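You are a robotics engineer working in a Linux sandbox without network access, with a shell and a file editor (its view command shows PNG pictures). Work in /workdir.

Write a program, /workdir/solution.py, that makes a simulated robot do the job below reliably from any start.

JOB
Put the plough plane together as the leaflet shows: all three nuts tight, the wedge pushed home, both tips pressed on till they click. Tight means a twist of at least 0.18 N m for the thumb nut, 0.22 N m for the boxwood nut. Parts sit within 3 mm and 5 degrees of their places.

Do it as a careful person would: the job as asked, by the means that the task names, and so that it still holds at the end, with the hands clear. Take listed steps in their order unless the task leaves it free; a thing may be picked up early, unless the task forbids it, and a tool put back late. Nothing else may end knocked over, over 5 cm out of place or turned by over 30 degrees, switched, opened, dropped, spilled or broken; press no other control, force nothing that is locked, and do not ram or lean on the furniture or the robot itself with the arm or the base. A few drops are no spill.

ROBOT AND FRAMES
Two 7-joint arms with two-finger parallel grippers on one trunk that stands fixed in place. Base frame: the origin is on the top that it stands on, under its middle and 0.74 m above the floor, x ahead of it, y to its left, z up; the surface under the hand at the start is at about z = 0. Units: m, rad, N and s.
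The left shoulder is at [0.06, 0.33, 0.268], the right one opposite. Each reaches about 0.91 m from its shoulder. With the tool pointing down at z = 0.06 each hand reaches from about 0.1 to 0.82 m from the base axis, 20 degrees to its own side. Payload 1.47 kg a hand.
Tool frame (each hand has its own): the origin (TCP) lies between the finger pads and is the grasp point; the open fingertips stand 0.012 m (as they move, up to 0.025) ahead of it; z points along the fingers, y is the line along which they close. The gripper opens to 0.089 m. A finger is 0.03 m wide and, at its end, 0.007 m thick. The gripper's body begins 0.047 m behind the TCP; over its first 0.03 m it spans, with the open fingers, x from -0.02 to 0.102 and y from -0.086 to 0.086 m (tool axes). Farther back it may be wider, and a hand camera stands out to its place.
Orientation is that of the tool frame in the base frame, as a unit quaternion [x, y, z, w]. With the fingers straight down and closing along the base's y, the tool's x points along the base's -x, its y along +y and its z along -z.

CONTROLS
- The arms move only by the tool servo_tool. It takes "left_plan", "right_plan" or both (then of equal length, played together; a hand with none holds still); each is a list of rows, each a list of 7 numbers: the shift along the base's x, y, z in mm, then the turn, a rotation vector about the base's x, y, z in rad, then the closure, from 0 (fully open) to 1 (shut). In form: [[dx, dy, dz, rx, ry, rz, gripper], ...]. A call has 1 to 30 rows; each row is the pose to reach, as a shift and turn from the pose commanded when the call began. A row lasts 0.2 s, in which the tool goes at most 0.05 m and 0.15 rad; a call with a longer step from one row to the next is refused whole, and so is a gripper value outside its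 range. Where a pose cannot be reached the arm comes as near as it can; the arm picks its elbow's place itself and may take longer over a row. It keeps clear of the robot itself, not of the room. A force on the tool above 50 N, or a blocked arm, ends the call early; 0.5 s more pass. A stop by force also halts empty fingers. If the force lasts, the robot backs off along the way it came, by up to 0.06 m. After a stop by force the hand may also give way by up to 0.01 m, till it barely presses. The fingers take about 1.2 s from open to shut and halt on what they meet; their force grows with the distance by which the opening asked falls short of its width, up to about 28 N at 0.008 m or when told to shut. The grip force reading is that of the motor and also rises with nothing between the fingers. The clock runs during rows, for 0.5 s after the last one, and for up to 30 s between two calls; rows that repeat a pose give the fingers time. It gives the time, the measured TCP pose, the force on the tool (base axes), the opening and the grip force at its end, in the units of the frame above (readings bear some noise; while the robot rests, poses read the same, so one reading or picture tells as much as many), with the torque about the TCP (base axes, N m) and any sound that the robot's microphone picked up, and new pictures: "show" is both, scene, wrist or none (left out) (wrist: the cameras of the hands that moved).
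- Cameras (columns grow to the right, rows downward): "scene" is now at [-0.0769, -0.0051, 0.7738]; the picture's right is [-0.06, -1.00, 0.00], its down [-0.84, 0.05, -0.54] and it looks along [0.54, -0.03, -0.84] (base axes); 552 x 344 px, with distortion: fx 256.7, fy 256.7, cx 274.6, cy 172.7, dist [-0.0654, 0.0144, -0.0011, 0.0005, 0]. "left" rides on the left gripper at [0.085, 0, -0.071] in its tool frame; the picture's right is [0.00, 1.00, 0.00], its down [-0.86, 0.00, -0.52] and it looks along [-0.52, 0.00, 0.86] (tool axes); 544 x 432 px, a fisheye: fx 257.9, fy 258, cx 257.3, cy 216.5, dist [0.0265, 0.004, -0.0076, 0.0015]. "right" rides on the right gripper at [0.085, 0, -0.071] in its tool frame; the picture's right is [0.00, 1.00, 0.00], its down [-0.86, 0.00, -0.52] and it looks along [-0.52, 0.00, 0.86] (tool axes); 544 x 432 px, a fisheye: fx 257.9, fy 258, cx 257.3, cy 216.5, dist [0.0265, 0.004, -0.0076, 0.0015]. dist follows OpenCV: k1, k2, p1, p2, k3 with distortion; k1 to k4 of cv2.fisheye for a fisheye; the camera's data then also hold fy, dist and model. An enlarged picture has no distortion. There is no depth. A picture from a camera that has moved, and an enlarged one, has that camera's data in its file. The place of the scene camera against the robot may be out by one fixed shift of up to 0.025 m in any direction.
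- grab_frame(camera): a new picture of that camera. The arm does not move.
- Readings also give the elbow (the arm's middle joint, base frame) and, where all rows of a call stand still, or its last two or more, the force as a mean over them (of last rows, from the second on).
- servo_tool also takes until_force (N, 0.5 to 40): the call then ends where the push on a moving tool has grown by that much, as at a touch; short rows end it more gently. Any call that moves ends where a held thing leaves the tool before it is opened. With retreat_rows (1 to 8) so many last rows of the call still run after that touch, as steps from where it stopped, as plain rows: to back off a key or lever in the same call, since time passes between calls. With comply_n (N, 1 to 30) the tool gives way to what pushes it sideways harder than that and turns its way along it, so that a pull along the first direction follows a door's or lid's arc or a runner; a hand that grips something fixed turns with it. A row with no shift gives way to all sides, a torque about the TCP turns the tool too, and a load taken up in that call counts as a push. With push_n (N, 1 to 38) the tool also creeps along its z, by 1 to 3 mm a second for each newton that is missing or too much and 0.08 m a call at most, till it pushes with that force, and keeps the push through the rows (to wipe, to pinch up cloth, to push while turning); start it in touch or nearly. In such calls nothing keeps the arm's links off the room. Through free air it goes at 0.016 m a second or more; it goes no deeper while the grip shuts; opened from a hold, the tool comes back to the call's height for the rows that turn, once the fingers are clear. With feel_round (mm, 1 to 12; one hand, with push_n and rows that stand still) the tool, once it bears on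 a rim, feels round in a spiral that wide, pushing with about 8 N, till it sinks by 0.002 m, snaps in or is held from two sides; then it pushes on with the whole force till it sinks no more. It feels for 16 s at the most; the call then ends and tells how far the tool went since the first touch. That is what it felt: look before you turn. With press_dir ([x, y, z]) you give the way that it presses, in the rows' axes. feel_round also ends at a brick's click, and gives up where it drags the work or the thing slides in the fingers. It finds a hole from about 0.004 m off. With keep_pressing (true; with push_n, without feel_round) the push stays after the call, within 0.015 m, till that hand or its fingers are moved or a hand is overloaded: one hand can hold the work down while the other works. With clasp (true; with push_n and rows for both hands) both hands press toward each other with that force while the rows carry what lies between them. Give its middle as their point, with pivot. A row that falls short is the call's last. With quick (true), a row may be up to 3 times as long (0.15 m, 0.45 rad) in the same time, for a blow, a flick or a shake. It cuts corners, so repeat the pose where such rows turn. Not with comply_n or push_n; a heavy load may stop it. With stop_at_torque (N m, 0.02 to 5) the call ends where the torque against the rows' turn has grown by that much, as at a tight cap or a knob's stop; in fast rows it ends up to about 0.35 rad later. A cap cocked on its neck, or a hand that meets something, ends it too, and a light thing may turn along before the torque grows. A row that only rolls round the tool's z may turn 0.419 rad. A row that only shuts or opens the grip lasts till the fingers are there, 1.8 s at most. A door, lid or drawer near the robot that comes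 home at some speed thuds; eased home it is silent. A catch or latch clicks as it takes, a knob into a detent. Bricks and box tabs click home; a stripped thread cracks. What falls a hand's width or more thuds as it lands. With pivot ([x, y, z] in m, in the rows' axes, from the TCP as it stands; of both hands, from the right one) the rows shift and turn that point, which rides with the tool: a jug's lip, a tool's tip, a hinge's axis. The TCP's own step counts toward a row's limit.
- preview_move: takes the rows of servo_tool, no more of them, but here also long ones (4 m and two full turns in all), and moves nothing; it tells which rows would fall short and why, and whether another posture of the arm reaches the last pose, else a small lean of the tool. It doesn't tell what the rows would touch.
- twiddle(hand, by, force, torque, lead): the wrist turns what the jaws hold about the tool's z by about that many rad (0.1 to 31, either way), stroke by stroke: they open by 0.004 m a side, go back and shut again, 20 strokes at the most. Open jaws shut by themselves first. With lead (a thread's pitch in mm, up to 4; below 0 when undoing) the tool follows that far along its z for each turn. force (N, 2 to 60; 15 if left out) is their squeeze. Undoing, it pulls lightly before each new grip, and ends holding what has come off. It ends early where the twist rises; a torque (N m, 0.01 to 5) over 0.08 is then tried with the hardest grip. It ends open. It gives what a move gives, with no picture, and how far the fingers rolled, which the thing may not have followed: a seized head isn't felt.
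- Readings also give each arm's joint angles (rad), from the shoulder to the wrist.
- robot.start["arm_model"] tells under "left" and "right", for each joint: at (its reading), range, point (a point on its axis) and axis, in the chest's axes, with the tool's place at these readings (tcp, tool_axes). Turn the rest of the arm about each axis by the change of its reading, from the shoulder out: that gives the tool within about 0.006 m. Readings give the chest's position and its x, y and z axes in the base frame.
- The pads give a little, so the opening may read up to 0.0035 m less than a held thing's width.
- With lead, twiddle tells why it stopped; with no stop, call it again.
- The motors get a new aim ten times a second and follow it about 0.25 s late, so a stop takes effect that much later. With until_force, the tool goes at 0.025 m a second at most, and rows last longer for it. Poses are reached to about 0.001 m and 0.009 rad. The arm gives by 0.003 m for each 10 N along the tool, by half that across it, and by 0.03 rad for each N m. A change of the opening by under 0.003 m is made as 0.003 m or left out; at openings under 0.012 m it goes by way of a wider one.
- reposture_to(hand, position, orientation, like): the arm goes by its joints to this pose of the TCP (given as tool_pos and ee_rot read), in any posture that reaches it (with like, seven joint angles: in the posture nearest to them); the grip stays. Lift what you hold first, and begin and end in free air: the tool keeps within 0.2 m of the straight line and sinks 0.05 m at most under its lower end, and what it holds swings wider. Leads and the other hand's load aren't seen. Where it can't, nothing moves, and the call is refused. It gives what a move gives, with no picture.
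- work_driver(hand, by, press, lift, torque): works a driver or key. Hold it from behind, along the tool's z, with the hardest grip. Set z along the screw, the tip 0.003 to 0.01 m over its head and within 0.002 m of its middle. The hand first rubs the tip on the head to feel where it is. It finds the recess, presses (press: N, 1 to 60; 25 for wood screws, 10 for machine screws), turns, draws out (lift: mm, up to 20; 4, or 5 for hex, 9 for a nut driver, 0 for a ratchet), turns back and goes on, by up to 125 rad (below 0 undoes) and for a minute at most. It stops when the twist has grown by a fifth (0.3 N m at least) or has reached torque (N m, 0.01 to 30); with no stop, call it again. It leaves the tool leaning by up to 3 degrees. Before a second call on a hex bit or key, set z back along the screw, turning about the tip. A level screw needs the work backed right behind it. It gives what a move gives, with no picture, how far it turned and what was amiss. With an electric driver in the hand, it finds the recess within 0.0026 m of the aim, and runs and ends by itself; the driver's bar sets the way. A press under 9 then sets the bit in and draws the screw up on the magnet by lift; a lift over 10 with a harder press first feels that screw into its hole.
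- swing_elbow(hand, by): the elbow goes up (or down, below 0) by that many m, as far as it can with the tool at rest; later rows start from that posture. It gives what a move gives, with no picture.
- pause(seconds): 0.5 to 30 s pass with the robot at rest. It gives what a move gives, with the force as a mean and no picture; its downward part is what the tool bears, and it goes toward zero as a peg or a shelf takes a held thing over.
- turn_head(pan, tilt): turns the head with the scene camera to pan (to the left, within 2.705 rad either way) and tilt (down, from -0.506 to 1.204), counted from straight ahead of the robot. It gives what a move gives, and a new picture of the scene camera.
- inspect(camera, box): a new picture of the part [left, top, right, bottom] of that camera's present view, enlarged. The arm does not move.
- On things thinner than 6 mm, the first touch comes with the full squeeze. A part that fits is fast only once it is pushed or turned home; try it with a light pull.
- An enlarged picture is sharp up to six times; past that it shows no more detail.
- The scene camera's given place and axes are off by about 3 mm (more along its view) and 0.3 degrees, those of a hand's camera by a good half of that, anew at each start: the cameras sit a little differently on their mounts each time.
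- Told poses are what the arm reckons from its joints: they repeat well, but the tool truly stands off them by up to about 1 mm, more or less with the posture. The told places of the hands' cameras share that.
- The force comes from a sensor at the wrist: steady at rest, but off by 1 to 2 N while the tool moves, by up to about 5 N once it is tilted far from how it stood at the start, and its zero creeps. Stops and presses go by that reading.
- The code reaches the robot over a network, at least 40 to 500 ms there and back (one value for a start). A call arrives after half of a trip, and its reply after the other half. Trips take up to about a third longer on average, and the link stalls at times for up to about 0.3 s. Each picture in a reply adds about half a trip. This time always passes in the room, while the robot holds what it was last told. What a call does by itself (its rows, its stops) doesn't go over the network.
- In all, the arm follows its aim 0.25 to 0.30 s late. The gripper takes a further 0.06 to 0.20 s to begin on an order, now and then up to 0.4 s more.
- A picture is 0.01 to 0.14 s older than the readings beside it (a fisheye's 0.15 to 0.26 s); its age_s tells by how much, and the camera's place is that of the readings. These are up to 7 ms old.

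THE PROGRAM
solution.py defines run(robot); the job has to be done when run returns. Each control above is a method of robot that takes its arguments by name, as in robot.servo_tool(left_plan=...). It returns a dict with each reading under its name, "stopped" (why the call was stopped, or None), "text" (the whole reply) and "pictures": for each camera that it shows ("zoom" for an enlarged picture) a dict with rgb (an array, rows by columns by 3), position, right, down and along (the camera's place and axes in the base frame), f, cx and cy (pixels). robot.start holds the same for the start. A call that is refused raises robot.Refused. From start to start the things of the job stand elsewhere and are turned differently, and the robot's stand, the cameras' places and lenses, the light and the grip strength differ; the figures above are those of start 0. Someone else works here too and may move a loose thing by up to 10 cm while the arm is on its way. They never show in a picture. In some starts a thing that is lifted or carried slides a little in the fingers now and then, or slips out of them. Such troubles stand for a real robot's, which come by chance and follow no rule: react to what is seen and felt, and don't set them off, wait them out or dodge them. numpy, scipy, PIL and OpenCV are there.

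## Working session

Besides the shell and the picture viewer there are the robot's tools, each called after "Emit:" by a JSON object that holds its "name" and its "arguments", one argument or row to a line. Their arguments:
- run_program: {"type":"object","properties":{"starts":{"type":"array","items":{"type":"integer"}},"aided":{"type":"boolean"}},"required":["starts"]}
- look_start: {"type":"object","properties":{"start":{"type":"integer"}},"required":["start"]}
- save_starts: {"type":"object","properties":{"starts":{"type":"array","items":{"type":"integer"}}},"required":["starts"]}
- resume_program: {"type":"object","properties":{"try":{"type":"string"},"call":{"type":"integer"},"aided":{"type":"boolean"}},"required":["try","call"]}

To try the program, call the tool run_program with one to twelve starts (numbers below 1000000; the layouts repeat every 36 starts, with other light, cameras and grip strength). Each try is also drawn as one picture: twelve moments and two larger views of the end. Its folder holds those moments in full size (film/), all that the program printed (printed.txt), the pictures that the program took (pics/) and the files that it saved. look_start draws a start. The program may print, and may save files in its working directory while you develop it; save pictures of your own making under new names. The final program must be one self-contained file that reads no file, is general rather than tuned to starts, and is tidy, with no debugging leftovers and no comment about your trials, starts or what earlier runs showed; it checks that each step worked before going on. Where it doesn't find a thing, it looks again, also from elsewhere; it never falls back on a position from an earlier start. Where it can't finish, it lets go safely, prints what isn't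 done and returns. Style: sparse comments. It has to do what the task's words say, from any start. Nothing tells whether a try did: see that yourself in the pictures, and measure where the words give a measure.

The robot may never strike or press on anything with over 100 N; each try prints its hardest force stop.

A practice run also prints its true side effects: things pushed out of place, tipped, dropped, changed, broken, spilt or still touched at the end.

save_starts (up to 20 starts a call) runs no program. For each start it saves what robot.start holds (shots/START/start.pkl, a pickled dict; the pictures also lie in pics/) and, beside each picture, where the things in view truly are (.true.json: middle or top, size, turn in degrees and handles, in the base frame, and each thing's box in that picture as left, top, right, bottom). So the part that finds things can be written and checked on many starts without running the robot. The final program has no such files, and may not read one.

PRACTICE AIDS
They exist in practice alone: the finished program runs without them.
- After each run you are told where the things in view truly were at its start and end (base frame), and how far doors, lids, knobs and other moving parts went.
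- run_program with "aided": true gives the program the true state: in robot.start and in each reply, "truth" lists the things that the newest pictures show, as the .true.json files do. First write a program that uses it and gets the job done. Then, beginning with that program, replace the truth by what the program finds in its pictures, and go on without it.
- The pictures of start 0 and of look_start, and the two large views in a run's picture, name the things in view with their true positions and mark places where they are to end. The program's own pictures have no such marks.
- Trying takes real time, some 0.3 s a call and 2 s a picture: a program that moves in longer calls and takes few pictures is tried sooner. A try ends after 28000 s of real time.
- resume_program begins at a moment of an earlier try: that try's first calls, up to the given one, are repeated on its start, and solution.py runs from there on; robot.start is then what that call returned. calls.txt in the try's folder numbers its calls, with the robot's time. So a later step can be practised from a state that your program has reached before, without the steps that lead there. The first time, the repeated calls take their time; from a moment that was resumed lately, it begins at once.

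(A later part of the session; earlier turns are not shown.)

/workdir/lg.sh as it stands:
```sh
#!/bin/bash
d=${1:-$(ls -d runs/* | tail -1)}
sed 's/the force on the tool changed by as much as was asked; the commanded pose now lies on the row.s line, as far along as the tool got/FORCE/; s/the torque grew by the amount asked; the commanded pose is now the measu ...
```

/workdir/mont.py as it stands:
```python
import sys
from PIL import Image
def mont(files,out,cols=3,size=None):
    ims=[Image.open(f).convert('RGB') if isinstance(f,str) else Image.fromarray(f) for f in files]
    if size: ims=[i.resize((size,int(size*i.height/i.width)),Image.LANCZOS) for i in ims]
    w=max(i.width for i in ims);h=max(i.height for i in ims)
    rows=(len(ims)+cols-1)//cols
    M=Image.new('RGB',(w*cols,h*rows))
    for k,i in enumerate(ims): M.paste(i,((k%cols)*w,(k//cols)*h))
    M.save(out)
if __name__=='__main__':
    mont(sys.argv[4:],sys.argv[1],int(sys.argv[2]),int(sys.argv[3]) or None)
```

```bash
cd /workdir && cat /tmp/mock1.txt | cut -c1-250; grep -n "checkpoint" runs/027_start91/log.txt; ./lg.sh runs/027_start91 | awk '/checkpoint 9 /,0' | head -70
```

```text
1 t699 n238 j2 cpu22 (np.float64(0.031), 'boxwood nut', 'left', 'travel') r r r r r/4.2 r r0.3 r/5.2 Fr/5.2 r r r 
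3 t722 n245 j0 cpu24 (np.float64(0.018), 'spacer collar', 'right', 'travel') l r0.15 l l-0.25 l/4.2 l l l/5.2 r/5.2 Fl l l 
4 t708 n240 j2 cpu18 (np.float64(0.022), 'stock', 'left', 'travel') r r l r r/4.2 r r0.3 l/5.2 Fr/5.2 r r r 
5 t684 n231 j2 cpu20 (np.float64(0.017), 'stock', 'right', 'travel') l r l0.15 l l/4.2 l l l/5.2 l/5.2 l0.3 l l 
6 t701 n239 j0 cpu17 (np.float64(0.027), 'boxwood nut', 'left', 'take') l r Fl l l/4.2 l l l/5.2 l/5.2 l l l 
8 t714 n244 j2 cpu48 (np.float64(0.017), 'depth stop', 'left', 'travel') r r r l l/4.2 r r0.3 r/5.2 l/5.2 Fr r r 
11 t703 n239 j0 cpu25 (np.float64(0.017), 'wedge', 'right', 'travel') l0.15 l0.15 l-0.25 l l/4.2 l l l/5.2 l/5.2 Fl l l 
12 t703 n234 j0 cpu18 (np.float64(0.036), 'arm tip', 'left', 'take') l r l l l/4.2 l l l/5.2 l/5.2 r l l 
14 t704 n240 j0 cpu25 (np.float64(0.039), 'arm tip', 'left', 'take') l l l0.15 l l/4.2 l l l/5.2 l/5.2 Fl l l0.3 
15 t718 n249 j0 cpu24 (np.float64(0.018), 'spacer collar', 'right', 'travel') r Fl l0.15 l l/4.2 l l r/5.2 Fl/5.2 l l l 
16 t695 n237 j0 cpu19 (np.float64(0.026), 'wedge', 'right', 'travel') l l0.15 Fl l l/4.2 l l l/5.2 l/5.2 r r l 
18 t718 n243 j1 cpu22 (np.float64(0.039), 'spacer collar', 'right', 'travel') l r Fl l l/4.2 l l l/5.2 l/5.2 r0.15 l l 
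20 t691 n236 j0 cpu20 (np.float64(0.028), 'arm tip', 'left', 'take') l0.15 Fl l l l/4.2 l l l/5.2 l/5.2 l l l 
21 t713 n246 j0 cpu21 (np.float64(0.014), 'arm tip', 'right', 'travel') l l r-0.25 l l/3.7 l l l/5.2 r/5.2 l l Fl0.3 
22 t702 n239 j0 cpu17 (np.float64(0.019), 'arm tip', 'left', 'travel') l Fl l l l/4.2 l l l/5.2 l/5.2 l l l0.15 
23 t686 n236 j0 cpu19 (np.float64(0.031), 'boxwood nut', 'left', 'travel') l l Fl l l/4.2 l l l/5.2 l/5.2 l l l 
24 t642 n209 j0 cpu60 (np.float64(0.01), 'boxwood nut', 'right', 'travel') l l0.15 r r/4.2 r/5.2 <With the arm tip: the right arm has no clear way. ['set_tip', 'bring', 'go', 'go', 'travel']><With the arm tip: the right arm has no clear way. ['recove
25 t709 n246 j1 cpu22 (np.float64(0.031), 'boxwood nut', 'left', 'travel') l l0.3 Fl l-0.25 l/4.2 l l l/5.2 Fl/5.2 l0.15 l l 
26 t690 n242 j4 cpu27 (np.float64(0.012), 'arm tip', 'left', 'travel') r r-0.25 r r r/3.7 r r r/5.2 r/5.2 Fr r l0.15 
27 t695 n237 j2 cpu18 (np.float64(0.031), 'depth stop', 'left', 'take') l r0.3 l0.15 l l/4.2 l l l/5.2 l/5.2 l l l 
28 t677 n230 j0 cpu29 (np.float64(0.007), 'spacer collar', 'right', 'travel') r r0.3 l l l/4.2 l l l/5.2 l/5.2 l l l 
29 t725 n249 j1 cpu23 (np.float64(0.018), 'boxwood nut', 'left', 'travel') Fl l r0.15 l l/4.2 l l l/5.2 Fl/5.2 l l l 
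30 t701 n240 j1 cpu41 (np.float64(0.017), 'thumb nut', 'left', 'take') r r r r0.15 l/4.2 r r0.3 r/5.2 r/5.2 Fr r r 
31 t711 n246 j1 cpu25 (np.float64(0.035), 'arm tip', 'left', 'take') l0.15 Fl l l l/4.2 l l l/5.2 l/5.2 Fl l l 
32 t715 n245 j0 cpu19 (np.float64(0.014), 'arm tip', 'left', 'move') l l0.3 Fl l l/4.2 l l l/5.2 l/5.2 l Fl l 
33 t693 n237 j0 cpu14 (np.float64(0.013), 'brass washer', 'left', 'travel') r r0.3 r l0.3 l/4.2 r r0.3 r/5.2 r/5.2 r Fr r 
34 t685 n243 j2 cpu16 (np.float64(0.026), 'boxwood nut', 'left', 'travel') l l0.15 l0.3 l l/3.7 l l l/5.2 Fl/5.2 r l0.3 l 
35 t684 n233 j2 cpu16 (np.float64(0.023), 'spacer collar', 'right', 'take') r r r r0.15 l/4.2 r r0.3 l/5.2 l/5.2 r r0.15 r 
9:checkpoint 0 after call 15
30:checkpoint 1 after call 31
54:checkpoint 2 after call 46
73:checkpoint 3 after call 59
92:checkpoint 4 after call 72
135:checkpoint 5 after call 109
154:checkpoint 6 after call 122
172:checkpoint 7 after call 134
212:checkpoint 8 after call 167
253:checkpoint 9 after call 201
checkpoint 9 after call 201
== pick wedge [ 0.70 -0.19 -0.00] [((1.52), 'right', 0), ((1.84), 'right', 0)]
  #202 t527.8 r1243 servo left=17 p[0.3317,0.5162,0.4371] F[-0.1,-0.7,0.1] T[0.1,-0.01,-0.01] w0.0592 g0.0
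calib right [-0.88  0.55  2.41] 0.99
  #205 t532.4 r1252 servo right=14 p[0.6847,-0.164,0.0708] F[-0.2,0.1,-0.4] T[-0.02,-0.03,-0.01] w0.089 g0.1
  #206 t534.4 r1254 servo right=1 p[0.6848,-0.1645,0.0712] F[0.3,0.0,-0.5] T[-0.02,0.05,0.0] w0.0285 g0.0
look wedge [1.31 0.03 0.00] 0.05 0.88 tilt 0.0 [wedge truth-seen [ 0.38 -0.01  0.50] tilt 0]
  #208 t537.5 r1260 servo right=6 until_force=6 p[0.6861,-0.1642,0.0261] F[0.5,0.1,-0.3] T[-0.02,0.08,0.01] w0.0285 g0.1
  #209 t538.9 r1262 servo right=1 p[0.6862,-0.1641,0.0263] F[0.1,0.0,-0.1] T[0.0,0.03,0.0] w0.0208 g27.7
  #210 t543.1 r1270 servo right=15 p[0.4017,0.0716,0.0865] F[0.0,0.4,-0.3] T[-0.04,0.01,-0.01] w0.0208 g27.6
held [ 0.85  0.78 -0.54] -0.35 0.89 free [ 0.29  0.20 -0.93] [-1.19  0.98 -0.02] 0.88
target [ 1.35  0.54 -0.00] 0.51 0.73
  #212 t545.0 r1275 servo right=2 p[0.4148,0.056,0.0856] F[0.1,0.2,-0.6] T[-0.04,0.04,0.0] w0.0208 g28.1
  #213 t547.1 r1280 servo right=6 until_force=3 p[0.422,0.048,0.0868] F[0.6,1.1,-0.2] T[-0.01,0.04,0.07] w0.0208 g27.7 stopped in row 6 (right hand): FORCE
feel 0 in by 4.91
  #214 t548.1 r1282 servo right=1 p[0.4196,0.0511,0.0866] F[0.1,-0.1,-0.3] T[0.01,0.02,-0.01] w0.0208 g28.1
  #215 t549.0 r1284 servo right=1 p[0.415,0.0566,0.0856] F[-0.7,0.2,-0.3] T[-0.04,-0.06,0.01] w0.0208 g27.8
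  #216 t551.3 r1289 servo right=6 until_force=3 p[0.4231,0.0477,0.0852] F[0.3,0.8,-0.3] T[-0.01,0.0,0.05] w0.0208 g28.2 stopped in row 6 (right hand): FORCE
feel 1 in by 5.85
  #217 t552.2 r1292 servo right=1 p[0.4205,0.0504,0.0853] F[-0.1,0.1,-0.3] T[-0.02,0.0,-0.01] w0.0208 g28.1
  #218 t553.2 r1293 servo right=1 p[0.4167,0.0553,0.0863] F[0.3,-0.1,-0.4] T[0.02,0.06,-0.01] w0.0208 g27.9
  #219 t555.2 r1298 servo right=6 until_force=3 p[0.4237,0.0482,0.0874] F[0.6,1.2,-0.6] T[0.0,0.01,0.08] w0.0208 g27.5 stopped in row 6 (right hand): FORCE
feel 2 in by 5.86
  #220 t556.2 r1300 servo right=1 p[0.4201,0.0502,0.0859] F[0.2,0.2,-0.5] T[-0.02,0.05,0.0] w0.0208 g28.1
  #221 t557.2 r1302 servo right=1 p[0.4155,0.0559,0.0851] F[0.1,-0.1,-0.4] T[0.01,0.02,0.0] w0.0208 g28.2
  #222 t559.2 r1307 servo right=6 until_force=3 p[0.4225,0.048,0.0854] F[0.3,1.2,-0.4] T[-0.05,0.0,0.05] w0.0208 g27.7 stopped in row 6 (right hand): FORCE
feel 3 in by 5.23
  #223 t560.2 r1309 servo right=1 p[0.4188,0.0513,0.0852] F[0.5,-0.1,-0.4] T[0.01,0.09,-0.01] w0.0208 g28.1
  #224 t561.1 r1311 servo right=1 p[0.415,0.0556,0.0861] F[0.1,-0.1,-0.6] T[0.02,0.03,0.0] w0.0208 g27.8
  #225 t563.2 r1316 servo right=6 until_force=3 p[0.423,0.0482,0.0863] F[0.3,1.1,-0.5] T[-0.02,0.01,0.05] w0.0208 g28.2 stopped in row 6 (right hand): FORCE
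feel 4 in by 5.41
  #226 t564.2 r1318 servo right=1 p[0.4196,0.0506,0.0857] F[0.3,0.1,-0.3] T[-0.03,0.07,0.0] w0.0208 g28.1
  #227 t565.2 r1320 servo right=1 p[0.4142,0.0562,0.0855] F[0.2,-0.2,-0.1] T[0.01,0.05,0.0] w0.0208 g26.8
  #228 t567.4 r1325 servo right=6 until_force=3 p[0.4221,0.0475,0.0869] F[0.6,0.9,-0.5] T[0.03,0.03,0.08] w0.0208 g28.3 stopped in row 6 (right hand): FORCE
feel 5 in by 5.36
  #229 t568.4 r1327 servo right=1 p[0.4197,0.0502,0.0858] F[0.0,0.0,-0.7] T[0.01,0.02,0.0] w0.0208 g28.3
  #230 t569.3 r1329 servo right=1 p[0.4176,0.0549,0.0847] F[0.0,0.3,-0.5] T[-0.04,0.0,0.0] w0.0208 g28.1
  #231 t571.4 r1333 servo right=6 until_force=3 p[0.4242,0.0476,0.0854] F[0.2,0.9,-0.3] T[-0.01,-0.01,0.05] w0.0208 g28.0 stopped in row 6 (right hand): FORCE
feel 6 in by 6.64
  #232 t572.3 r1335 servo right=1 p[0.4207,0.0501,0.0849] F[0.1,-0.2,-0.2] T[0.02,0.02,-0.02] w0.0208 g28.3
  #233 t573.5 r1337 servo right=2 p[0.4141,0.0572,0.0859] F[0.1,-0.1,-0.4] T[0.02,0.02,0.01] w0.0208 g28.2
  #234 t575.9 r1343 servo right=6 until_force=3 p[0.4228,0.048,0.086] F[0.1,1.0,-0.6] T[0.03,0.0,0.05] w0.0208 g27.7 stopped in row 6 (right hand): FORCE
feel 7 in by 5.43
  #235 t576.9 r1345 servo right=1 p[0.4196,0.05,0.0858] F[0.0,0.2,-0.3] T[-0.05,0.03,-0.01] w0.0208 g27.8
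  #236 t577.9 r1347 servo right=1 p[0.4174,0.0532,0.0855] F[0.1,-0.2,-0.5] T[0.03,0.04,0.0] w0.0208 g27.8
  #237 t579.8 r1351 servo right=6 until_force=3 p[0.4229,0.048,0.0855] F[0.3,0.6,-0.3] T[0.0,0.02,0.03] w0.0208 g27.8 stopped in row 6 (right hand): FORCE
feel 8 in by 5.49
  #238 t580.8 r1353 servo right=1 p[0.4198,0.0502,0.0858] F[0.1,0.0,-0.3] T[-0.01,0.02,0.0] w0.0208 g27.9
FAILED the wedge does not go in ['enter_wedge:1763', 'feel_in:1651']
  #239 t581.9 r1355 servo right=2 p[0.4121,0.0587,0.0855] F[0.3,0.1,-0.6] T[-0.01,0.05,-0.01] w0.0208 g27.8
  #240 t583.9 r1359 servo right=5 p[0.4016,0.0706,0.0853] F[0.3,0.2,-0.6] T[-0.04,0.05,-0.01] w0.0208 g28.4
held [ 0.15 -0.55  0.07] 0.2 0.86 free [-0.11 -0.05  0.44] [ 0.15 -0.52  0.01] 0.85
target [ 0.83 -0.91 -0.00] 0.26 0.71
  #242 t586.0 r1364 servo right=3 p[0.4145,0.0553,0.0867] F[0.0,0.2,-0.2] T[-0.03,0.01,-0.01] w0.0208 g27.7
  #243 t588.0 r1367 servo right=6 until_force=3 p[0.4213,0.0481,0.0866] F[0.2,0.8,-0.1] T[0.01,-0.03,0.05] w0.0208 g27.6 stopped in row 6 (right hand): FORCE
feel 0 in by 3.9
  #244 t588.9 r1370 servo right=1 p[0.4178,0.0512,0.0864] F[0.1,0.0,-0.5] T[-0.01,0.02,0.0] w0.0208 g28.0
  #245 t589.9 r1371 servo right=1 p[0.4143,0.0552,0.0862] F[0.1,0.2,-0.4] T[-0.03,0.01,-0.01] w0.0208 g27.9
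  #246 t591.9 r1375 servo right=6 until_force=3 p[0.4207,0.0478,0.0866] F[0.2,1.1,0.0] T[-0.02,-0.03,0.05] w0.0208 g27.6 stopped in row 6 (right hand): FORCE
feel 1 in by 3.74
  #247 t592.9 r1377 servo right=1 p[0.418,0.0508,0.0864] F[0.2,0.0,-0.4] T[0.01,0.04,0.0] w0.0208 g27.8
  #248 t593.8 r1378 servo right=1 p[0.4155,0.0542,0.0863] F[0.2,0.2,-0.5] T[-0.04,0.05,0.0] w0.0208 g28.1
  #249 t595.7 r1383 servo right=6 until_force=3 p[0.4208,0.0483,0.0864] F[0.4,0.9,-0.2] T[-0.03,0.02,0.04] w0.0208 g27.8 stopped in row 6 (right hand): FORCE
feel 2 in by 3.43
  #250 t596.6 r1385 servo right=1 p[0.4175,0.0514,0.0859] F[0.1,0.3,-0.3] T[-0.04,0.03,0.0] w0.0208 g28.3
  #251 t597.6 r1387 servo right=1 p[0.4154,0.0545,0.0859] F[0.0,-0.1,-0.5] T[0.02,0.02,-0.01] w0.0208 g28.1
  #252 t599.6 r1392 servo right=6 until_force=3 p[0.4218,0.0483,0.0862] F[0.3,1.0,-0.2] T[-0.02,0.0,0.05] w0.0208 g27.8 stopped in row 6 (right hand): FORCE
feel 3 in by 4.08
  #253 t600.5 r1394 servo right=1 p[0.4182,0.0503,0.086] F[0.1,0.4,-0.2] T[-0.08,0.03,-0.01] w0.0208 g28.0
  #254 t601.5 r1396 servo right=1 p[0.4143,0.0536,0.086] F[0.0,0.1,-0.3] T[-0.01,0.01,0.0] w0.0208 g27.5
```

```bash
cd /workdir && ls runs/027_start91 | grep -E "^o2[0-4]" ; python3 mont.py /tmp/m.png 2 544 runs/027_start91/o211_bring.jpg runs/027_start91/o241_bring.jpg; for s in 73 79 85; do echo == $s; ./lg.sh runs/027_start$s | awk '/checkpoint 9 /,0' | grep -v "^  #.*=[12] " | head -24 | cut -c1-200; done
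```

```text
o201_gap.jpg
o207_look.jpg
o211_bring.jpg
o241_bring.jpg
== 73
checkpoint 9 after call 281
== pick wedge [ 0.38 -0.09 -0.00] [((1.01), 'right', 0), ((1.3), 'left', 0)]
  #282 t677.3 r1482 servo right=10 p[0.3702,-0.1199,0.071] F[-0.7,0.0,0.4] T[-0.02,-0.07,-0.01] w0.0583 g0.1
look wedge [-0.21 -0.06 -0.00] -0.02 0.9 tilt 0.0 [wedge truth-seen [-1.41  1.23  0.50] tilt 0]
  #285 t681.8 r1489 servo right=6 until_force=6 p[0.3707,-0.1193,0.0265] F[-0.7,0.2,0.2] T[-0.04,-0.09,-0.01] w0.0284 g0.1
  #287 t687.0 r1498 servo right=14 p[0.5969,-0.0701,0.0858] F[-0.8,0.3,-0.2] T[-0.05,-0.1,0.0] w0.0209 g22.0
held [-0.25 -0.63  0.01] 0.32 0.87 free [ 0.61  0.02 -1.79] [-0.01  2.41  0.05] 0.84
target [-1.97  0.47 -0.00] 0.5 0.77
  #289 t688.9 r1503 servo right=3 p[0.582,-0.0554,0.0844] F[-0.8,0.3,0.2] T[-0.06,-0.1,-0.01] w0.0209 g21.7
  #290 t690.8 r1508 servo right=5 until_force=3 p[0.5745,-0.0473,0.0839] F[-0.8,-0.4,-0.1] T[-0.07,-0.07,0.04] w0.0209 g22.0 stopped in row 5 (right hand): FORCE
feel 0 in by 4.8
  #293 t694.2 r1516 servo right=5 until_force=3 p[0.5755,-0.0478,0.0849] F[-0.9,-0.2,0.0] T[-0.08,-0.09,0.03] w0.0209 g21.7 stopped in row 5 (right hand): FORCE
feel 1 in by 3.77
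  #296 t697.7 r1524 servo right=5 until_force=3 p[0.5755,-0.0478,0.0839] F[-0.8,-0.4,-0.1] T[-0.05,-0.06,0.03] w0.0209 g22.0 stopped in row 5 (right hand): FORCE
feel 2 in by 3.77
  #299 t701.2 r1532 servo right=5 until_force=3 p[0.5754,-0.0473,0.0844] F[-0.9,-1.0,-0.1] T[0.01,-0.09,0.04] w0.0209 g21.8 stopped in row 5 (right hand): FORCE
feel 3 in by 4.22
  #302 t704.7 r1540 servo right=5 until_force=3 p[0.5752,-0.0476,0.0846] F[-0.8,-0.6,-0.4] T[-0.02,-0.07,0.04] w0.0209 g22.3 stopped in row 5 (right hand): FORCE
feel 4 in by 4.12
  #305 t708.3 r1547 servo right=5 until_force=3 p[0.5754,-0.0476,0.0838] F[-0.6,-0.7,-0.3] T[-0.01,-0.1,0.02] w0.0209 g21.9 stopped in row 5 (right hand): FORCE
feel 5 in by 3.99
  #308 t711.8 r1556 servo right=5 until_force=3 p[0.5746,-0.0471,0.0848] F[-1.1,-0.5,-0.4] T[-0.03,-0.12,0.03] w0.0209 g22.3 stopped in row 5 (right hand): FORCE
feel 6 in by 4.89
  #311 t715.5 r1564 servo right=5 until_force=3 p[0.5758,-0.0478,0.0842] F[-0.5,-0.9,-0.3] T[-0.01,-0.09,0.02] w0.0209 g22.3 stopped in row 5 (right hand): FORCE
== 79
checkpoint 9 after call 206
== pick wedge [ 0.49  0.10 -0.00] [((0.71), 'left', 0), ((1.42), 'left', 0.15)]
  #207 t509.7 r1228 servo left=11 p[0.4822,0.1263,0.0709] F[-0.8,-0.5,-0.2] T[0.09,-0.12,0.01] w0.0595 g0.0
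look wedge [0.34 0.40 0.00] -0.21 0.89 tilt 0.0 [wedge truth-seen [-0.66  0.62  0.50] tilt 0]
  #210 t513.8 r1235 servo left=6 until_force=6 p[0.4833,0.1269,0.027] F[-0.9,-0.7,0.0] T[0.12,-0.13,0.01] w0.0289 g0.0
  #212 t518.5 r1242 servo left=8 p[0.3528,0.07,0.0863] F[-0.9,-0.1,-0.2] T[0.02,-0.15,0.0] w0.0208 g27.9
held [ 0.84  0.25 -0.56] -0.18 0.85 free [ 0.90  0.05 -2.48] [0.11 2.70 0.11] 0.84
target [ 0.54 -0.93 -0.00] 0.65 0.77
  #215 t522.5 r1252 servo left=5 until_force=3 p[0.3712,0.0473,0.0844] F[-0.8,-0.4,-0.7] T[0.07,-0.11,-0.01] w0.0208 g27.5 stopped in row 5 (left hand): FORCE
feel 0 in by 4.79
  #218 t526.0 r1259 servo left=5 until_force=3 p[0.3726,0.047,0.0849] F[-0.9,0.4,-0.2] T[0.08,-0.13,0.02] w0.0208 g27.7 stopped in row 5 (left hand): FORCE
feel 1 in by 5.93
  #221 t529.4 r1266 servo left=5 until_force=3 p[0.372,0.0469,0.0842] F[-0.7,-0.2,-0.3] T[0.09,-0.13,0.0] w0.0208 g28.0 stopped in row 5 (left hand): FORCE
feel 2 in by 5.61
  #224 t532.8 r1275 servo left=5 until_force=3 p[0.3718,0.0461,0.0853] F[-0.8,-0.2,0.0] T[0.12,-0.13,0.01] w0.0208 g27.7 stopped in row 5 (left hand): FORCE
feel 3 in by 6.09
  #227 t536.3 r1282 servo left=5 until_force=3 p[0.3728,0.046,0.0843] F[-0.5,0.3,-0.1] T[0.1,-0.1,0.04] w0.0208 g28.3 stopped in row 5 (left hand): FORCE
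feel 4 in by 6.82
  #230 t539.8 r1290 servo left=5 until_force=3 p[0.3726,0.0464,0.0847] F[-0.9,0.5,-0.3] T[0.1,-0.14,0.03] w0.0208 g27.9 stopped in row 5 (left hand): FORCE
feel 5 in by 6.38
  #233 t543.1 r1297 servo left=5 until_force=3 p[0.3728,0.0461,0.0854] F[-0.9,0.2,-0.1] T[0.04,-0.14,0.01] w0.0208 g28.4 stopped in row 5 (left hand): FORCE
feel 6 in by 6.74
  #236 t546.5 r1304 servo left=5 until_force=3 p[0.3725,0.0459,0.0845] F[-1.3,0.5,-0.2] T[0.08,-0.11,0.0] w0.0208 g27.6
feel 7 in by 7.6
== 85
checkpoint 9 after call 210
== pick wedge [ 0.77 -0.03  0.00] []
  #211 t518.9 r1247 servo left=11 p[0.7598,-0.0325,0.0745] F[-0.7,-0.5,-0.2] T[0.08,-0.1,0.05] w0.0584 g0.1
look wedge [12.13 -2.43  0.00] -0.25 0.88 tilt 0.0 [wedge truth-seen [0.56 0.36 0.50] tilt 0]
  #214 t528.1 r1263 servo left=20 p[0.3317,0.5172,0.4376] F[-0.3,-0.1,0.4] T[0.05,-0.04,0.02] w0.0237 g0.0
  #215 t532.5 r1269 servo right=17 p[0.7997,-0.0353,0.0746] F[0.3,0.8,0.7] T[-0.15,0.07,-0.08] w0.0204 g0.0
look wedge [-1.84  1.67 -0.00] 0.19 0.74 tilt 0.0 [wedge truth-seen [ 2.38 -1.34  0.50] tilt 0]
  #218 t536.4 r1275 servo right=6 until_force=6 p[0.8098,-0.0338,0.0305] F[0.5,1.0,0.3] T[-0.18,0.08,-0.09] w0.0284 g0.1
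  #220 t541.7 r1285 servo right=12 p[0.5017,0.1052,0.0557] F[0.4,0.3,0.6] T[-0.13,0.06,0.02] w0.0183 g27.7
  #221 t543.7 r1289 servo right=7 until_force=4 p[0.5025,0.1062,0.0309] F[0.2,0.5,2.6] T[-0.03,0.08,0.04] w0.0183 g27.9
== pick wedge [ 0.49  0.09 -0.00] [((0.65), 'left', 0), ((1.02), 'right', 0)]
  #224 t550.5 r1297 servo right=15 p[0.3906,-0.33,0.4381] F[0.2,0.5,0.1] T[-0.09,0.04,0.01] w0.0284 g0.0
  #225 t555.9 r1304 servo left=23 p[0.5034,0.1096,0.0715] F[-0.3,0.2,0.1] T[-0.01,-0.04,0.02] w0.0237 g0.0
look wedge [ 4.14  3.56 -0.00] -0.03 0.88 tilt 0.0 [wedge truth-seen [ 0.52 -0.32  0.50] tilt 0]
  #228 t559.7 r1310 servo left=6 until_force=6 p[0.5067,0.1131,0.0262] F[-0.2,0.2,0.4] T[0.0,-0.04,0.01] w0.0284 g0.1
  #230 t564.9 r1319 servo left=14 p[0.4503,0.0703,0.086] F[-0.2,0.0,0.4] T[0.01,-0.02,0.0] w0.0209 g27.9
held [ 0.13 -0.25 -0.52] 0.67 0.89 free [ 0.80  0.27 -2.50] [-0.96  2.84  0.07] 0.86
target [ 0.15  0.45 -0.00] 0.97 0.79
  #232 t566.6 r1324 servo left=3 p[0.4666,0.0558,0.0843] F[-0.2,-0.1,0.0] T[0.06,-0.05,0.02] w0.0209 g27.8
  #233 t568.4 r1328 servo left=5 until_force=3 p[0.4737,0.0473,0.0842] F[-0.3,0.3,0.2] T[0.04,-0.06,0.03] w0.0209 g27.8 stopped in row 5 (left hand): FORCE
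feel 0 in by 6.16
  #236 t571.9 r1336 servo left=5 until_force=3 p[0.4736,0.047,0.084] F[-0.1,0.7,0.1] T[0.03,-0.06,0.05] w0.0209 g27.9 stopped in row 5 (left hand): FORCE
feel 1 in by 6.33
  #239 t575.2 r1343 servo left=5 until_force=3 p[0.4736,0.0469,0.0849] F[0.0,0.8,0.3] T[0.03,-0.06,0.05] w0.0209 g28.1 stopped in row 5 (left hand): FORCE
```

View /tmp/m.png

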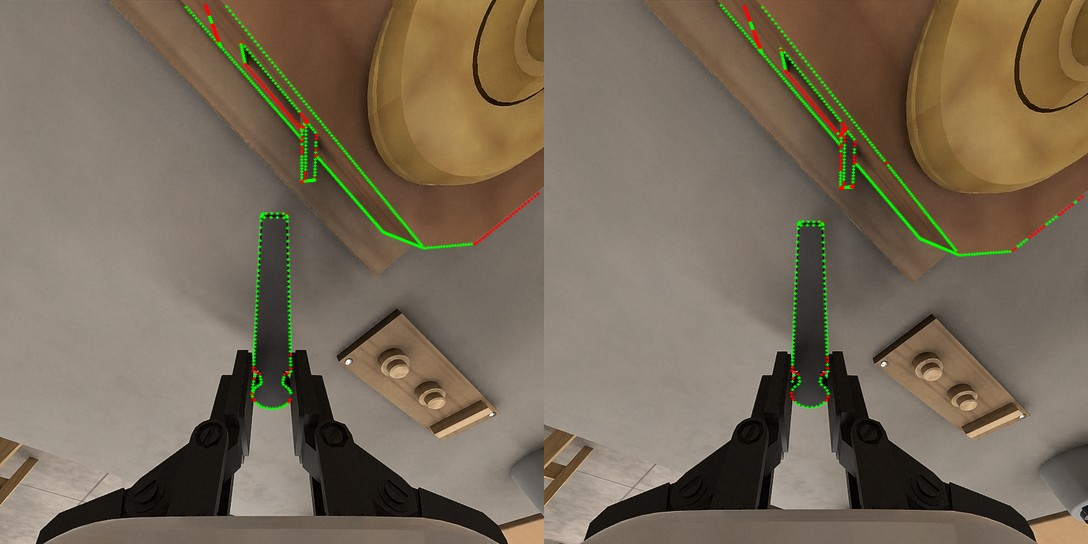

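```bash
cd /workdir && ls runs; ls /tmp/*.py | head -80
```

```text
002_start1
004_start1
005_start1
006_start30
007_start30
008_start30
009_start33
010_start28
011_start28
012_start19
013_start19
014_start19
015_start19
016_start19
017_start19
018_start19
019_start19
020_start19
021_start19
022_start19
023_start19
024_start19
025_start19
026_start37
026_start38
026_start44
026_start45
026_start46
026_start49
026_start53
026_start57
026_start60
026_start65
026_start71
026_start72
027_start73
027_start79
027_start85
027_start91
/tmp/a1.py
/tmp/a2.py
/tmp/a3.py
/tmp/a4.py
/tmp/consts.py
/tmp/d1.py
/tmp/d2.py
/tmp/mp.py
/tmp/photo.py
/tmp/s1.py
/tmp/s2.py
/tmp/s3.py
/tmp/s4.py
/tmp/t.py
/tmp/t1.py
/tmp/t2.py
/tmp/t3.py
/tmp/t4.py
/tmp/why.py
/tmp/x1.py
/tmp/x2.py
/tmp/x3.py
```

```bash
cd /workdir && ./lg.sh runs/027_start73 | awk '/checkpoint 5 /,/checkpoint 7 /' | cut -c1-190 | head -90
```

```text
checkpoint 5 after call 121
== pick brass washer [ 0.69 -0.04  0.02] [((0.0), 'right', 0), ((0.0), 'right', 0)]
  #122 t280.2 r622 servo right=12 p[0.6948,-0.0343,0.0857] F[-0.6,0.4,0.4] T[-0.07,-0.09,0.0] w0.0383 g0.0
  #123 t282.2 r624 servo right=1 p[0.6946,-0.0355,0.0843] F[-0.3,0.3,0.3] T[-0.05,-0.04,0.0] w0.0435 g0.1
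look brass washer [0.31 0.01 0.00] -0.0 0.89 tilt 0.0 [brass truth-seen [1.21 0.34 0.00] tilt 0]
  #125 t285.0 r628 servo right=6 until_force=6 p[0.6944,-0.0354,0.04] F[-0.6,0.3,0.6] T[-0.06,-0.09,0.0] w0.0435 g0.1
  #126 t286.3 r630 servo right=1 p[0.6944,-0.0354,0.0403] F[-0.6,0.3,0.9] T[-0.06,-0.08,0.0] w0.036 g21.5
  #127 t289.6 r635 servo right=12 p[0.4393,0.0351,0.1611] F[-0.7,0.1,0.1] T[-0.02,-0.1,0.01] w0.036 g22.0
held [-0.28  0.07  0.33] -0.42 0.94 free [-0.21 -0.01  0.22] [ 0.14 -0.30  0.00] 0.91
target [ 0.13 -0.08  0.00] -0.0 0.77
  #129 t291.0 r639 servo right=2 p[0.44,0.0345,0.1415] F[-0.8,0.4,0.4] T[-0.05,-0.13,0.0] w0.036 g21.9
  #130 t292.7 r642 servo right=5 until_force=5 p[0.4396,0.034,0.1291] F[-0.4,0.0,0.1] T[-0.01,-0.05,0.0] w0.036 g22.0
feel 0 in by 7.0
  #131 t294.6 r645 servo right=6 until_force=18 p[0.4396,0.0344,0.1039] F[-1.9,-1.0,4.2] T[-0.05,0.03,0.01] w0.036 g22.0
lift 1.0 short by [ 0.88 -0.08  0.28]
  #132 t296.3 r649 servo right=1 p[0.4396,0.0343,0.1038] F[-0.6,0.2,0.6] T[-0.03,-0.08,0.0] w0.0435 g0.0
  #133 t297.4 r650 servo right=2 p[0.4394,0.0337,0.1476] F[-0.5,-0.2,-0.1] T[0.04,-0.06,0.01] w0.0435 g0.0
target [0.04 0.56 0.00] 0.0 0.72
gap brass washer [ 0.18 -0.18 -0.12] 0.91 [brass truth-seen [1.20 0.39 0.12] tilt 0] 
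checkpoint 6 after call 134
== pick brass washer [ 0.75 -0.04  0.02] [((0.45), 'right', 0.15), ((0.45), 'right', 0.15)]
  #135 t302.0 r657 servo right=12 p[0.7456,-0.0376,0.0871] F[-0.6,-0.1,0.3] T[0.0,-0.07,-0.03] w0.0435 g0.1
look brass washer [-0.43  0.14 -0.00] -0.0 0.92 tilt 0.0 [brass truth-seen [1.61 0.26 0.00] tilt 0]
  #137 t305.0 r662 servo right=6 until_force=6 p[0.749,-0.0358,0.0421] F[-0.5,0.1,0.2] T[-0.03,-0.06,-0.02] w0.0435 g0.1
  #138 t306.7 r665 servo right=1 p[0.7499,-0.0353,0.0472] F[-1.5,0.2,5.8] T[-0.02,0.0,-0.02] w0.0119 g22.0
FAILED the fingers did not catch the brass washer ['pick:1549', 'take:1407']
  #139 t308.4 r667 servo right=1 p[0.7497,-0.0356,0.0465] F[-0.6,-0.1,0.4] T[-0.01,-0.06,-0.02] w0.0255 g0.1
  #140 t309.5 r668 servo right=2 p[0.7463,-0.0375,0.087] F[-0.7,0.0,0.2] T[-0.01,-0.1,-0.03] w0.0255 g0.0
== pick brass washer [ 0.75 -0.04  0.02] [((0.44), 'right', 0.15), ((0.44), 'right', 0.15)]
  #141 t312.2 r672 servo right=3 p[0.7424,-0.0385,0.0883] F[-0.1,0.1,0.0] T[-0.02,-0.03,-0.03] w0.0255 g0.0
  #142 t313.5 r674 servo right=1 p[0.742,-0.038,0.0884] F[-0.5,-0.2,0.1] T[0.02,-0.07,-0.02] w0.0435 g0.1
look brass washer [ 0.41  0.65 -0.00] -0.0 0.75 tilt 0.0 [brass truth-seen [2.20 0.61 0.00] tilt 0]
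  #144 t316.3 r679 servo right=6 until_force=6 p[0.7488,-0.0351,0.0437] F[-0.3,-0.1,0.2] T[0.01,-0.04,-0.03] w0.0435 g0.0
  #145 t320.8 r684 servo right=1 p[0.7462,-0.0288,0.0493] F[-6.7,3.6,7.2] T[0.06,0.12,-0.05] w0.0 g16.0
FAILED the fingers did not catch the brass washer ['pick:1549', 'take:1407']
  #146 t322.7 r686 servo right=1 p[0.7462,-0.0286,0.0493] F[-0.6,-0.1,-0.1] T[0.02,-0.1,-0.04] w0.0261 g0.0
  #147 t323.9 r688 servo right=2 p[0.7417,-0.0366,0.0884] F[-0.5,-0.2,0.2] T[0.03,-0.07,-0.03] w0.0261 g0.0
== pick brass washer [ 0.75 -0.03  0.02] [((0.46), 'right', 0.3), ((0.46), 'right', 0.15)]
  #148 t326.7 r693 servo right=3 p[0.7465,-0.0362,0.087] F[-0.5,0.2,0.3] T[0.0,-0.07,-0.03] w0.0261 g0.2
  #149 t328.0 r694 servo right=1 p[0.7462,-0.0361,0.0868] F[-0.4,0.3,0.2] T[-0.04,-0.06,-0.03] w0.0441 g0.1
look brass washer [-0.52  0.17 -0.00] -0.0 0.85 tilt 0.0 [brass truth-seen [1.72 0.43 0.00] tilt 0]
  #151 t330.8 r698 servo right=6 until_force=6 p[0.7491,-0.0348,0.0418] F[-0.9,0.1,0.2] T[-0.02,-0.13,-0.04] w0.0441 g0.1
  #152 t332.5 r700 servo right=1 p[0.7505,-0.0355,0.0487] F[-0.2,-0.1,2.4] T[-0.05,-0.05,-0.03] w0.0 g17.7 stopped in row 1 (right hand): the held thing left the tool; the commanded pose is 
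FAILED the fingers did not catch the brass washer ['pick:1549', 'take:1407']
  #153 t334.0 r701 servo right=1 p[0.7504,-0.0354,0.0473] F[-0.7,0.1,0.3] T[-0.03,-0.09,-0.03] w0.0261 g0.0
  #154 t335.1 r702 servo right=2 p[0.7471,-0.0367,0.0916] F[-0.6,-0.5,0.1] T[0.05,-0.08,-0.03] w0.0261 g0.1
== pick brass washer [ 0.75 -0.03  0.02] [((0.44), 'right', 0.15), ((0.45), 'right', 0.15)]
  #155 t337.6 r705 servo right=3 p[0.7398,-0.037,0.0876] F[-1.0,0.0,0.2] T[0.0,-0.14,-0.04] w0.0261 g0.0
  #156 t338.9 r706 servo right=1 p[0.7397,-0.037,0.0872] F[-0.6,0.0,0.3] T[-0.01,-0.08,-0.04] w0.0441 g0.0
look brass washer [ 0.53  0.16 -0.00] 0.0 0.76 tilt 0.0 [brass truth-seen [2.19 0.28 0.00] tilt 0]
  #158 t341.7 r711 servo right=7 until_force=6 p[0.749,-0.0339,0.043] F[-0.4,0.0,0.4] T[-0.01,-0.05,-0.03] w0.0441 g0.0
  #159 t343.4 r713 servo right=1 p[0.7501,-0.0366,0.0501] F[-1.7,-2.3,3.5] T[-0.06,0.0,-0.02] w0.0 g16.1 stopped in row 1 (right hand): the held thing left the tool; the commanded pose is no
FAILED the fingers did not catch the brass washer ['pick:1549', 'take:1407']
  #160 t345.3 r715 servo right=1 p[0.7497,-0.0365,0.05] F[-0.4,0.0,0.2] T[-0.01,-0.05,-0.03] w0.0261 g0.0
  #161 t346.4 r717 servo right=2 p[0.7429,-0.0375,0.0921] F[-0.8,-0.5,0.0] T[0.07,-0.1,-0.03] w0.0261 g0.1
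== pick brass washer [ 0.75 -0.03  0.02] [((0.46), 'right', 0.3), ((0.46), 'right', 0.3)]
  #162 t350.5 r722 servo right=9 p[0.7444,-0.0406,0.0862] F[-0.5,-0.1,0.4] T[-0.01,-0.06,-0.07] w0.0261 g0.0
  #163 t351.7 r724 servo right=1 p[0.7444,-0.0405,0.0862] F[-0.4,0.0,0.5] T[-0.02,-0.03,-0.07] w0.0441 g0.0
look brass washer [-0.26  0.28 -0.00] -0.0 0.79 tilt 0.0 [brass truth-seen [ 2.45 -0.00  0.00] tilt 0]
  #165 t354.5 r728 servo right=6 until_force=6 p[0.7493,-0.0357,0.0443] F[-0.5,0.4,0.4] T[-0.07,-0.04,-0.08] w0.0441 g0.1
  #166 t356.1 r730 servo right=1 p[0.7493,-0.035,0.0504] F[-1.9,-0.2,2.5] T[-0.05,-0.05,-0.08] w0.0 g16.0 stopped in row 1 (right hand): the held thing left the tool; the commanded pose is n
FAILED the fingers did not catch the brass washer ['pick:1549', 'take:1407']
  #167 t357.7 r732 servo right=1 p[0.7492,-0.0352,0.0482] F[-0.5,-0.1,1.1] T[-0.04,-0.03,-0.07] w0.0261 g0.1
  #168 t358.8 r733 servo right=2 p[0.7458,-0.0414,0.0928] F[-0.7,0.2,0.4] T[-0.06,-0.07,-0.08] w0.0261 g0.2
== pick brass washer [ 0.75 -0.03  0.02] [((0.46), 'right', 0.3), ((0.46), 'right', 0.15)]
  #169 t363.1 r739 servo right=10 p[0.7403,-0.0338,0.0868] F[-0.7,-0.1,0.1] T[0.02,-0.11,-0.01] w0.0261 g0.2
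  #170 t364.4 r741 servo right=1 p[0.7402,-0.0338,0.0867] F[-0.7,-0.1,0.4] T[0.01,-0.1,-0.02] w0.0441 g0.2
look brass washer [ 0.89 -0.91 -0.00] -0.0 0.67 tilt 0.0 [brass truth-seen [ 1.56 -0.09  0.00] tilt 0]
  #172 t367.2 r746 servo right=6 until_force=6 p[0.7486,-0.0358,0.043] F[-0.7,0.1,0.2] T[-0.02,-0.11,-0.02] w0.0441 g0.1
  #173 t368.5 r748 servo right=1 p[0.7501,-0.0355,0.0489] F[-1.2,-1.3,5.8] T[-0.01,-0.06,0.01] w0.0104 g21.8
FAILED the fingers did not catch the brass washer ['pick:1549', 'take:1407']
  #174 t370.9 r750 servo right=1 p[0.7499,-0.0355,0.0499] F[-0.6,-0.1,0.3] T[0.01,-0.09,-0.01] w0.0261 g0.2
  #175 t372.1 r751 servo right=2 p[0.7419,-0.0355,0.0877] F[-0.6,-0.3,0.4] T[0.04,-0.08,0.0] w0.0261 g0.1
== pick brass washer [ 0.75 -0.03  0.02] [((0.46), 'right', 0.3), ((0.46), 'right', 0.3)]
  #176 t375.9 r757 servo right=7 p[0.7468,-0.0377,0.0868] F[-0.7,-0.1,0.2] T[0.0,-0.1,-0.03] w0.0261 g0.2
  #177 t377.1 r758 servo right=1 p[0.7469,-0.0377,0.0868] F[-0.7,0.1,0.2] T[-0.02,-0.1,-0.03] w0.0441 g0.2
look brass washer [ 0.24 -0.71 -0.00] -0.0 0.88 tilt 0.0 [brass truth-seen [ 1.32 -0.38  0.00] tilt 0]
  #179 t379.9 r763 servo right=6 until_force=6 p[0.7499,-0.036,0.0423] F[-0.5,-0.1,0.1] T[0.01,-0.06,-0.02] w0.0441 g0.0
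  #180 t381.6 r765 servo right=1 p[0.7508,-0.0337,0.0486] F[-0.9,0.4,1.6] T[-0.05,-0.1,-0.03] w0.0 g15.7 stopped in row 1 (right hand): the held thing left the tool; the commanded pose is no
FAILED the fingers did not catch the brass washer ['pick:1549', 'take:1407']
  #181 t383.1 r767 servo right=1 p[0.7509,-0.0345,0.0466] F[-0.7,0.0,0.6] T[-0.01,-0.07,-0.03] w0.0261 g0.1
  #182 t384.3 r769 servo right=2 p[0.7478,-0.0358,0.0924] F[-0.9,0.1,0.1] T[-0.01,-0.12,-0.03] w0.0261 g0.1
== pick brass washer [ 0.75 -0.04  0.02] [((0.46), 'right', 0.3), ((0.46), 'right', 0.3)]
  #183 t387.6 r773 servo right=6 p[0.7457,-0.0363,0.0857] F[-0.5,0.0,0.2] T[-0.01,-0.07,-0.01] w0.0261 g0.0
  #184 t388.9 r775 servo right=1 p[0.7457,-0.0364,0.0855] F[-0.5,0.2,0.2] T[-0.04,-0.08,-0.01] w0.0441 g0.2
look brass washer [-0.20 -0.27 -0.00] -0.0 0.84 tilt 0.0 [brass truth-seen [ 1.52 -0.11  0.00] tilt 0]
  #186 t391.6 r779 servo right=6 until_force=6 p[0.7501,-0.0369,0.0422] F[-0.4,-0.1,0.2] T[0.01,-0.06,0.0] w0.0441 g0.1
  #187 t393.7 r782 servo right=1 p[0.7498,-0.0342,0.0483] F[-1.4,1.7,0.9] T[-0.17,-0.18,-0.04] w0.0 g17.9 stopped in row 1 (right hand): the held thing left the tool; the commanded pose is n
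FAILED the fingers did not catch the brass washer ['pick:1549', 'take:1407']
  #188 t394.9 r783 servo right=1 p[0.7508,-0.0364,0.0464] F[-0.6,-0.9,1.4] T[-0.04,-0.09,0.0] w0.0261 g0.6
```

```bash
cd /workdir && ./lg.sh runs/027_start91 | awk '/checkpoint 9 /{exit} {print}' | grep -v "^  #" | cut -c1-190
```

```text
fence [ 0.50 -0.05 -0.02] [(array([ 0.50, -0.03, -0.00]), (0.78)), (array([ 0.50, -0.04,  0.00]), (0.73))]
leaflet [ 0.47 -0.28 -0.00] 0.57
rack [0.30 0.04 0.00] 0.8
noticed brass washer [304.25  35.93  17.00] 0.00; brass washer [249.46  36.15  17.00] 0.00; stock [724.26  16.80  -0.00] 0.75; wedge [ 699.90 -189.41   -0.00] 0.88; arm tip [270.60 -92.33  -
checkpoint 0 after call 15
== pick spacer collar [0.45 0.10 0.00] [((0.15), 'left', 0), ((0.16), 'left', 0)]
calib left [-0.60  0.34 -1.68] 0.97
look spacer collar [ 0.70 -0.74  0.00] 0.0 0.72 tilt 0.0 [space truth-seen [ 0.68 -0.27 -0.00] tilt 0]
fence [-0.14 -0.28 -0.00] 0.06 0.77
held [ 0.89  0.43 -0.54] -0.22 0.77 free [-0.10  0.00  0.08] [-0.04 -0.22  0.00] 0.77
target [ 1.11 -0.30 -0.00] -0.0 0.7
feel 0 in by 7.0
lift 0.5 short by [ 0.33 -0.68  0.79]
target [-0.62 -0.07  0.00] -0.0 0.71
gap spacer collar [-0.28 -0.49  1.00] 0.48 [space truth-seen [ 1.21 -0.37 -1.00] tilt 0] 
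checkpoint 1 after call 31
== pick spacer collar [ 0.60 -0.19  0.00] [((0.28), 'left', 0.15), ((0.32), 'left', 0.15)]
look spacer collar [0.22 0.76 0.00] -0.0 0.83 tilt 0.0 [space truth-seen [ 0.76 -0.30 -0.00] tilt 0]
held [-0.89  0.62  2.79] -0.06 0.73 free [-0.53 -0.02  0.44] [ 0.14 -1.62  0.02] 0.76
target [ 0.68 -0.18 -0.00] 0.0 0.71
feel 0 in by 7.0
lift 0.0 short by [-0.38 -1.64  1.58]
lift 0.0 short by [-0.28 -1.64  1.58]
lift 0.0 short by [-0.28 -1.64  1.58]
lift 0.0 short by [-0.28 -1.74  1.58]
target [-0.20 -0.80  0.00] -0.0 0.71
gap spacer collar [0.12 0.12 0.64] 0.53 [space truth-seen [ 0.62  0.89 -0.64] tilt 0] 
checkpoint 2 after call 46
== pick stock [ 0.72  0.02 -0.00] [((0.53), 'left', 0.15), ((0.81), 'left', 0.3)]
look stock [ 1.41  0.32 -0.00] 0.12 0.89 tilt 0.0 [stock truth-seen [-0.18  0.01  0.00] tilt 0]
held [-0.07  0.11  0.12] -0.17 0.85 free [-0.07  0.09  0.01] [-0.21 -0.34 -0.02] 0.84
target [-0.16  0.24 -0.00] 0.12 0.88
feel 0 in by 7.0
lift 0.0 short by [-0.08 -0.78  0.15]
target [ 0.90 -0.99  0.00] 0.03 0.81
gap stock [ 0.00 -0.28  0.95] 0.84 [stock truth-seen [ 0.75 -0.30 -0.94] tilt 0] 
checkpoint 3 after call 59
== pick depth stop [ 0.15  0.13 -0.00] [((0.47), 'left', 0), ((0.69), 'right', 0)]
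look depth stop [ 0.99 -1.12 -0.00] 0.5 0.86 tilt 0.0 [depth truth-seen [-0.46  0.63  0.00] tilt 0]
held [0.92 0.67 2.04] 0.27 0.87 free [-0.26 -0.08  0.36] [0.09 0.15 0.10] 0.87
target [-0.65 -0.23 -0.00] 0.23 0.74
feel 0 in by 7.0
lift 0.0 short by [ 0.02 -0.76 -0.18]
target [ 0.86  0.69 -0.00] -0.21 0.53
gap depth stop [0.22 0.63 0.03] 0.89 [depth truth-seen [ 0.78  0.10 -1.04] tilt 0] [stock truth-seen [ 0.96  0.15 -0.94] tilt 0]
checkpoint 4 after call 72
== pick thumb nut [ 0.26 -0.16 -0.00] [((0.16), 'left', 0), ((0.16), 'left', 0)]
look thumb nut [ 0.80  0.79 -0.00] -0.0 0.67 tilt 0.0 [thumb truth-seen [ 0.11 -0.54  0.50] tilt 0]
held [0.20 0.46 0.23] 0.14 0.54 free [-0.01  0.13  0.03] [-0.58  0.06  0.00] 0.54
target [-0.91  1.50 -0.00] -0.54 0.44
touch at [ 0.25 -0.64  5.55]
pull -3.7
target [ 1.26 -0.40 -0.00] 1.0 0.55
gap thumb nut [ 0.22 -0.08  0.07] 0.66 [thumb truth-seen [-0.85  0.22 -1.23] tilt 0] [stock truth-seen [ 1.12 -0.22 -0.94] tilt 0]
checkpoint 5 after call 109
== pick brass washer [0.30 0.04 0.02] [((0.0), 'left', 0), ((0.0), 'left', 0)]
look brass washer [ 0.53 -0.61  0.00] -0.0 0.92 tilt 0.0 [brass truth-seen [ 0.22 -0.31 -0.00] tilt 0]
held [ 0.60  0.36 -0.86] -0.03 0.88 free [-0.23 -0.01  0.25] [ 0.02 -0.35  0.00] 0.89
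target [-0.16  0.10  0.00] -0.0 0.6
feel 0 in by 7.0
lift 4.0 short by [-0.42  0.43  2.47]
target [0.79 0.02 0.00] -0.0 0.66
gap brass washer [-0.01 -0.02  1.67] 0.89 [brass truth-seen [-0.66  0.61 -1.67] tilt 0] 
checkpoint 6 after call 122
== pick brass washer [0.25 0.04 0.02] [((0.0), 'left', 0), ((0.01), 'left', 0)]
look brass washer [ 0.15 -0.17  0.00] -0.0 0.93 tilt 0.0 [brass truth-seen [ 0.33 -0.19 -0.00] tilt 0]
held [-0.08  0.55  0.13] 0.21 0.92 free [-0.29  0.01  0.31] [-0.18 -0.43  0.00] 0.93
target [-0.15  0.26  0.00] 0.0 0.7
feel 0 in by 7.0
lift 3.0 short by [-0.21 -0.91  1.28]
target [ 0.35 -0.22  0.00] 0.0 0.69
gap brass washer [0.41 0.41 0.05] 0.97 [brass truth-seen [ 0.19  0.14 -0.05] tilt 0] 
checkpoint 7 after call 134
== pick boxwood nut [0.38 0.05 0.00] [((0.01), 'left', 0), ((0.03), 'left', 0)]
look boxwood nut [-0.22 -0.20  0.00] -0.0 0.66 tilt 0.0 [boxwo truth-seen [ 0.23 -0.06 -0.00] tilt 0]
held [-0.26  0.33 -0.81] -0.27 0.57 free [-0.20 -0.04  0.13] [ 0.20 -0.42 -0.00] 0.59
target [0.93 0.68 0.00] 0.0 0.7
feel 0 in by 7.0
touch at [ 0.17 -1.00 10.76]
pull -4.0
target [-0.77 -1.20 -0.00] -0.0 0.73
gap boxwood nut [-0.04 -0.27  0.95] 0.54 [boxwo truth-seen [-0.22  0.99 -0.95] tilt 0] 
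checkpoint 8 after call 167
== pick boxwood nut [ 0.36 -0.20  0.00] [((0.0), 'left', 0), ((0.01), 'left', 0)]
look boxwood nut [0.46 0.64 0.00] 0.0 0.65 tilt 0.0 [boxwo truth-seen [ 0.87 -0.18 -0.00] tilt 0]
held [ 1.47  0.27 -0.84] -0.06 0.59 free [ 0.15  0.05 -0.13] [-0.30  0.25 -0.00] 0.58
target [-0.13  0.34  0.00] -0.0 0.78
feel 0 in by 7.0
touch at [ 0.59  0.03 11.59]
pull -6.6
target [ 0.48 -0.36 -0.00] 0.0 0.8
gap boxwood nut [0.05 0.08 0.81] 0.54 [boxwo truth-seen [-0.33  0.89 -0.81] tilt 0] 
```

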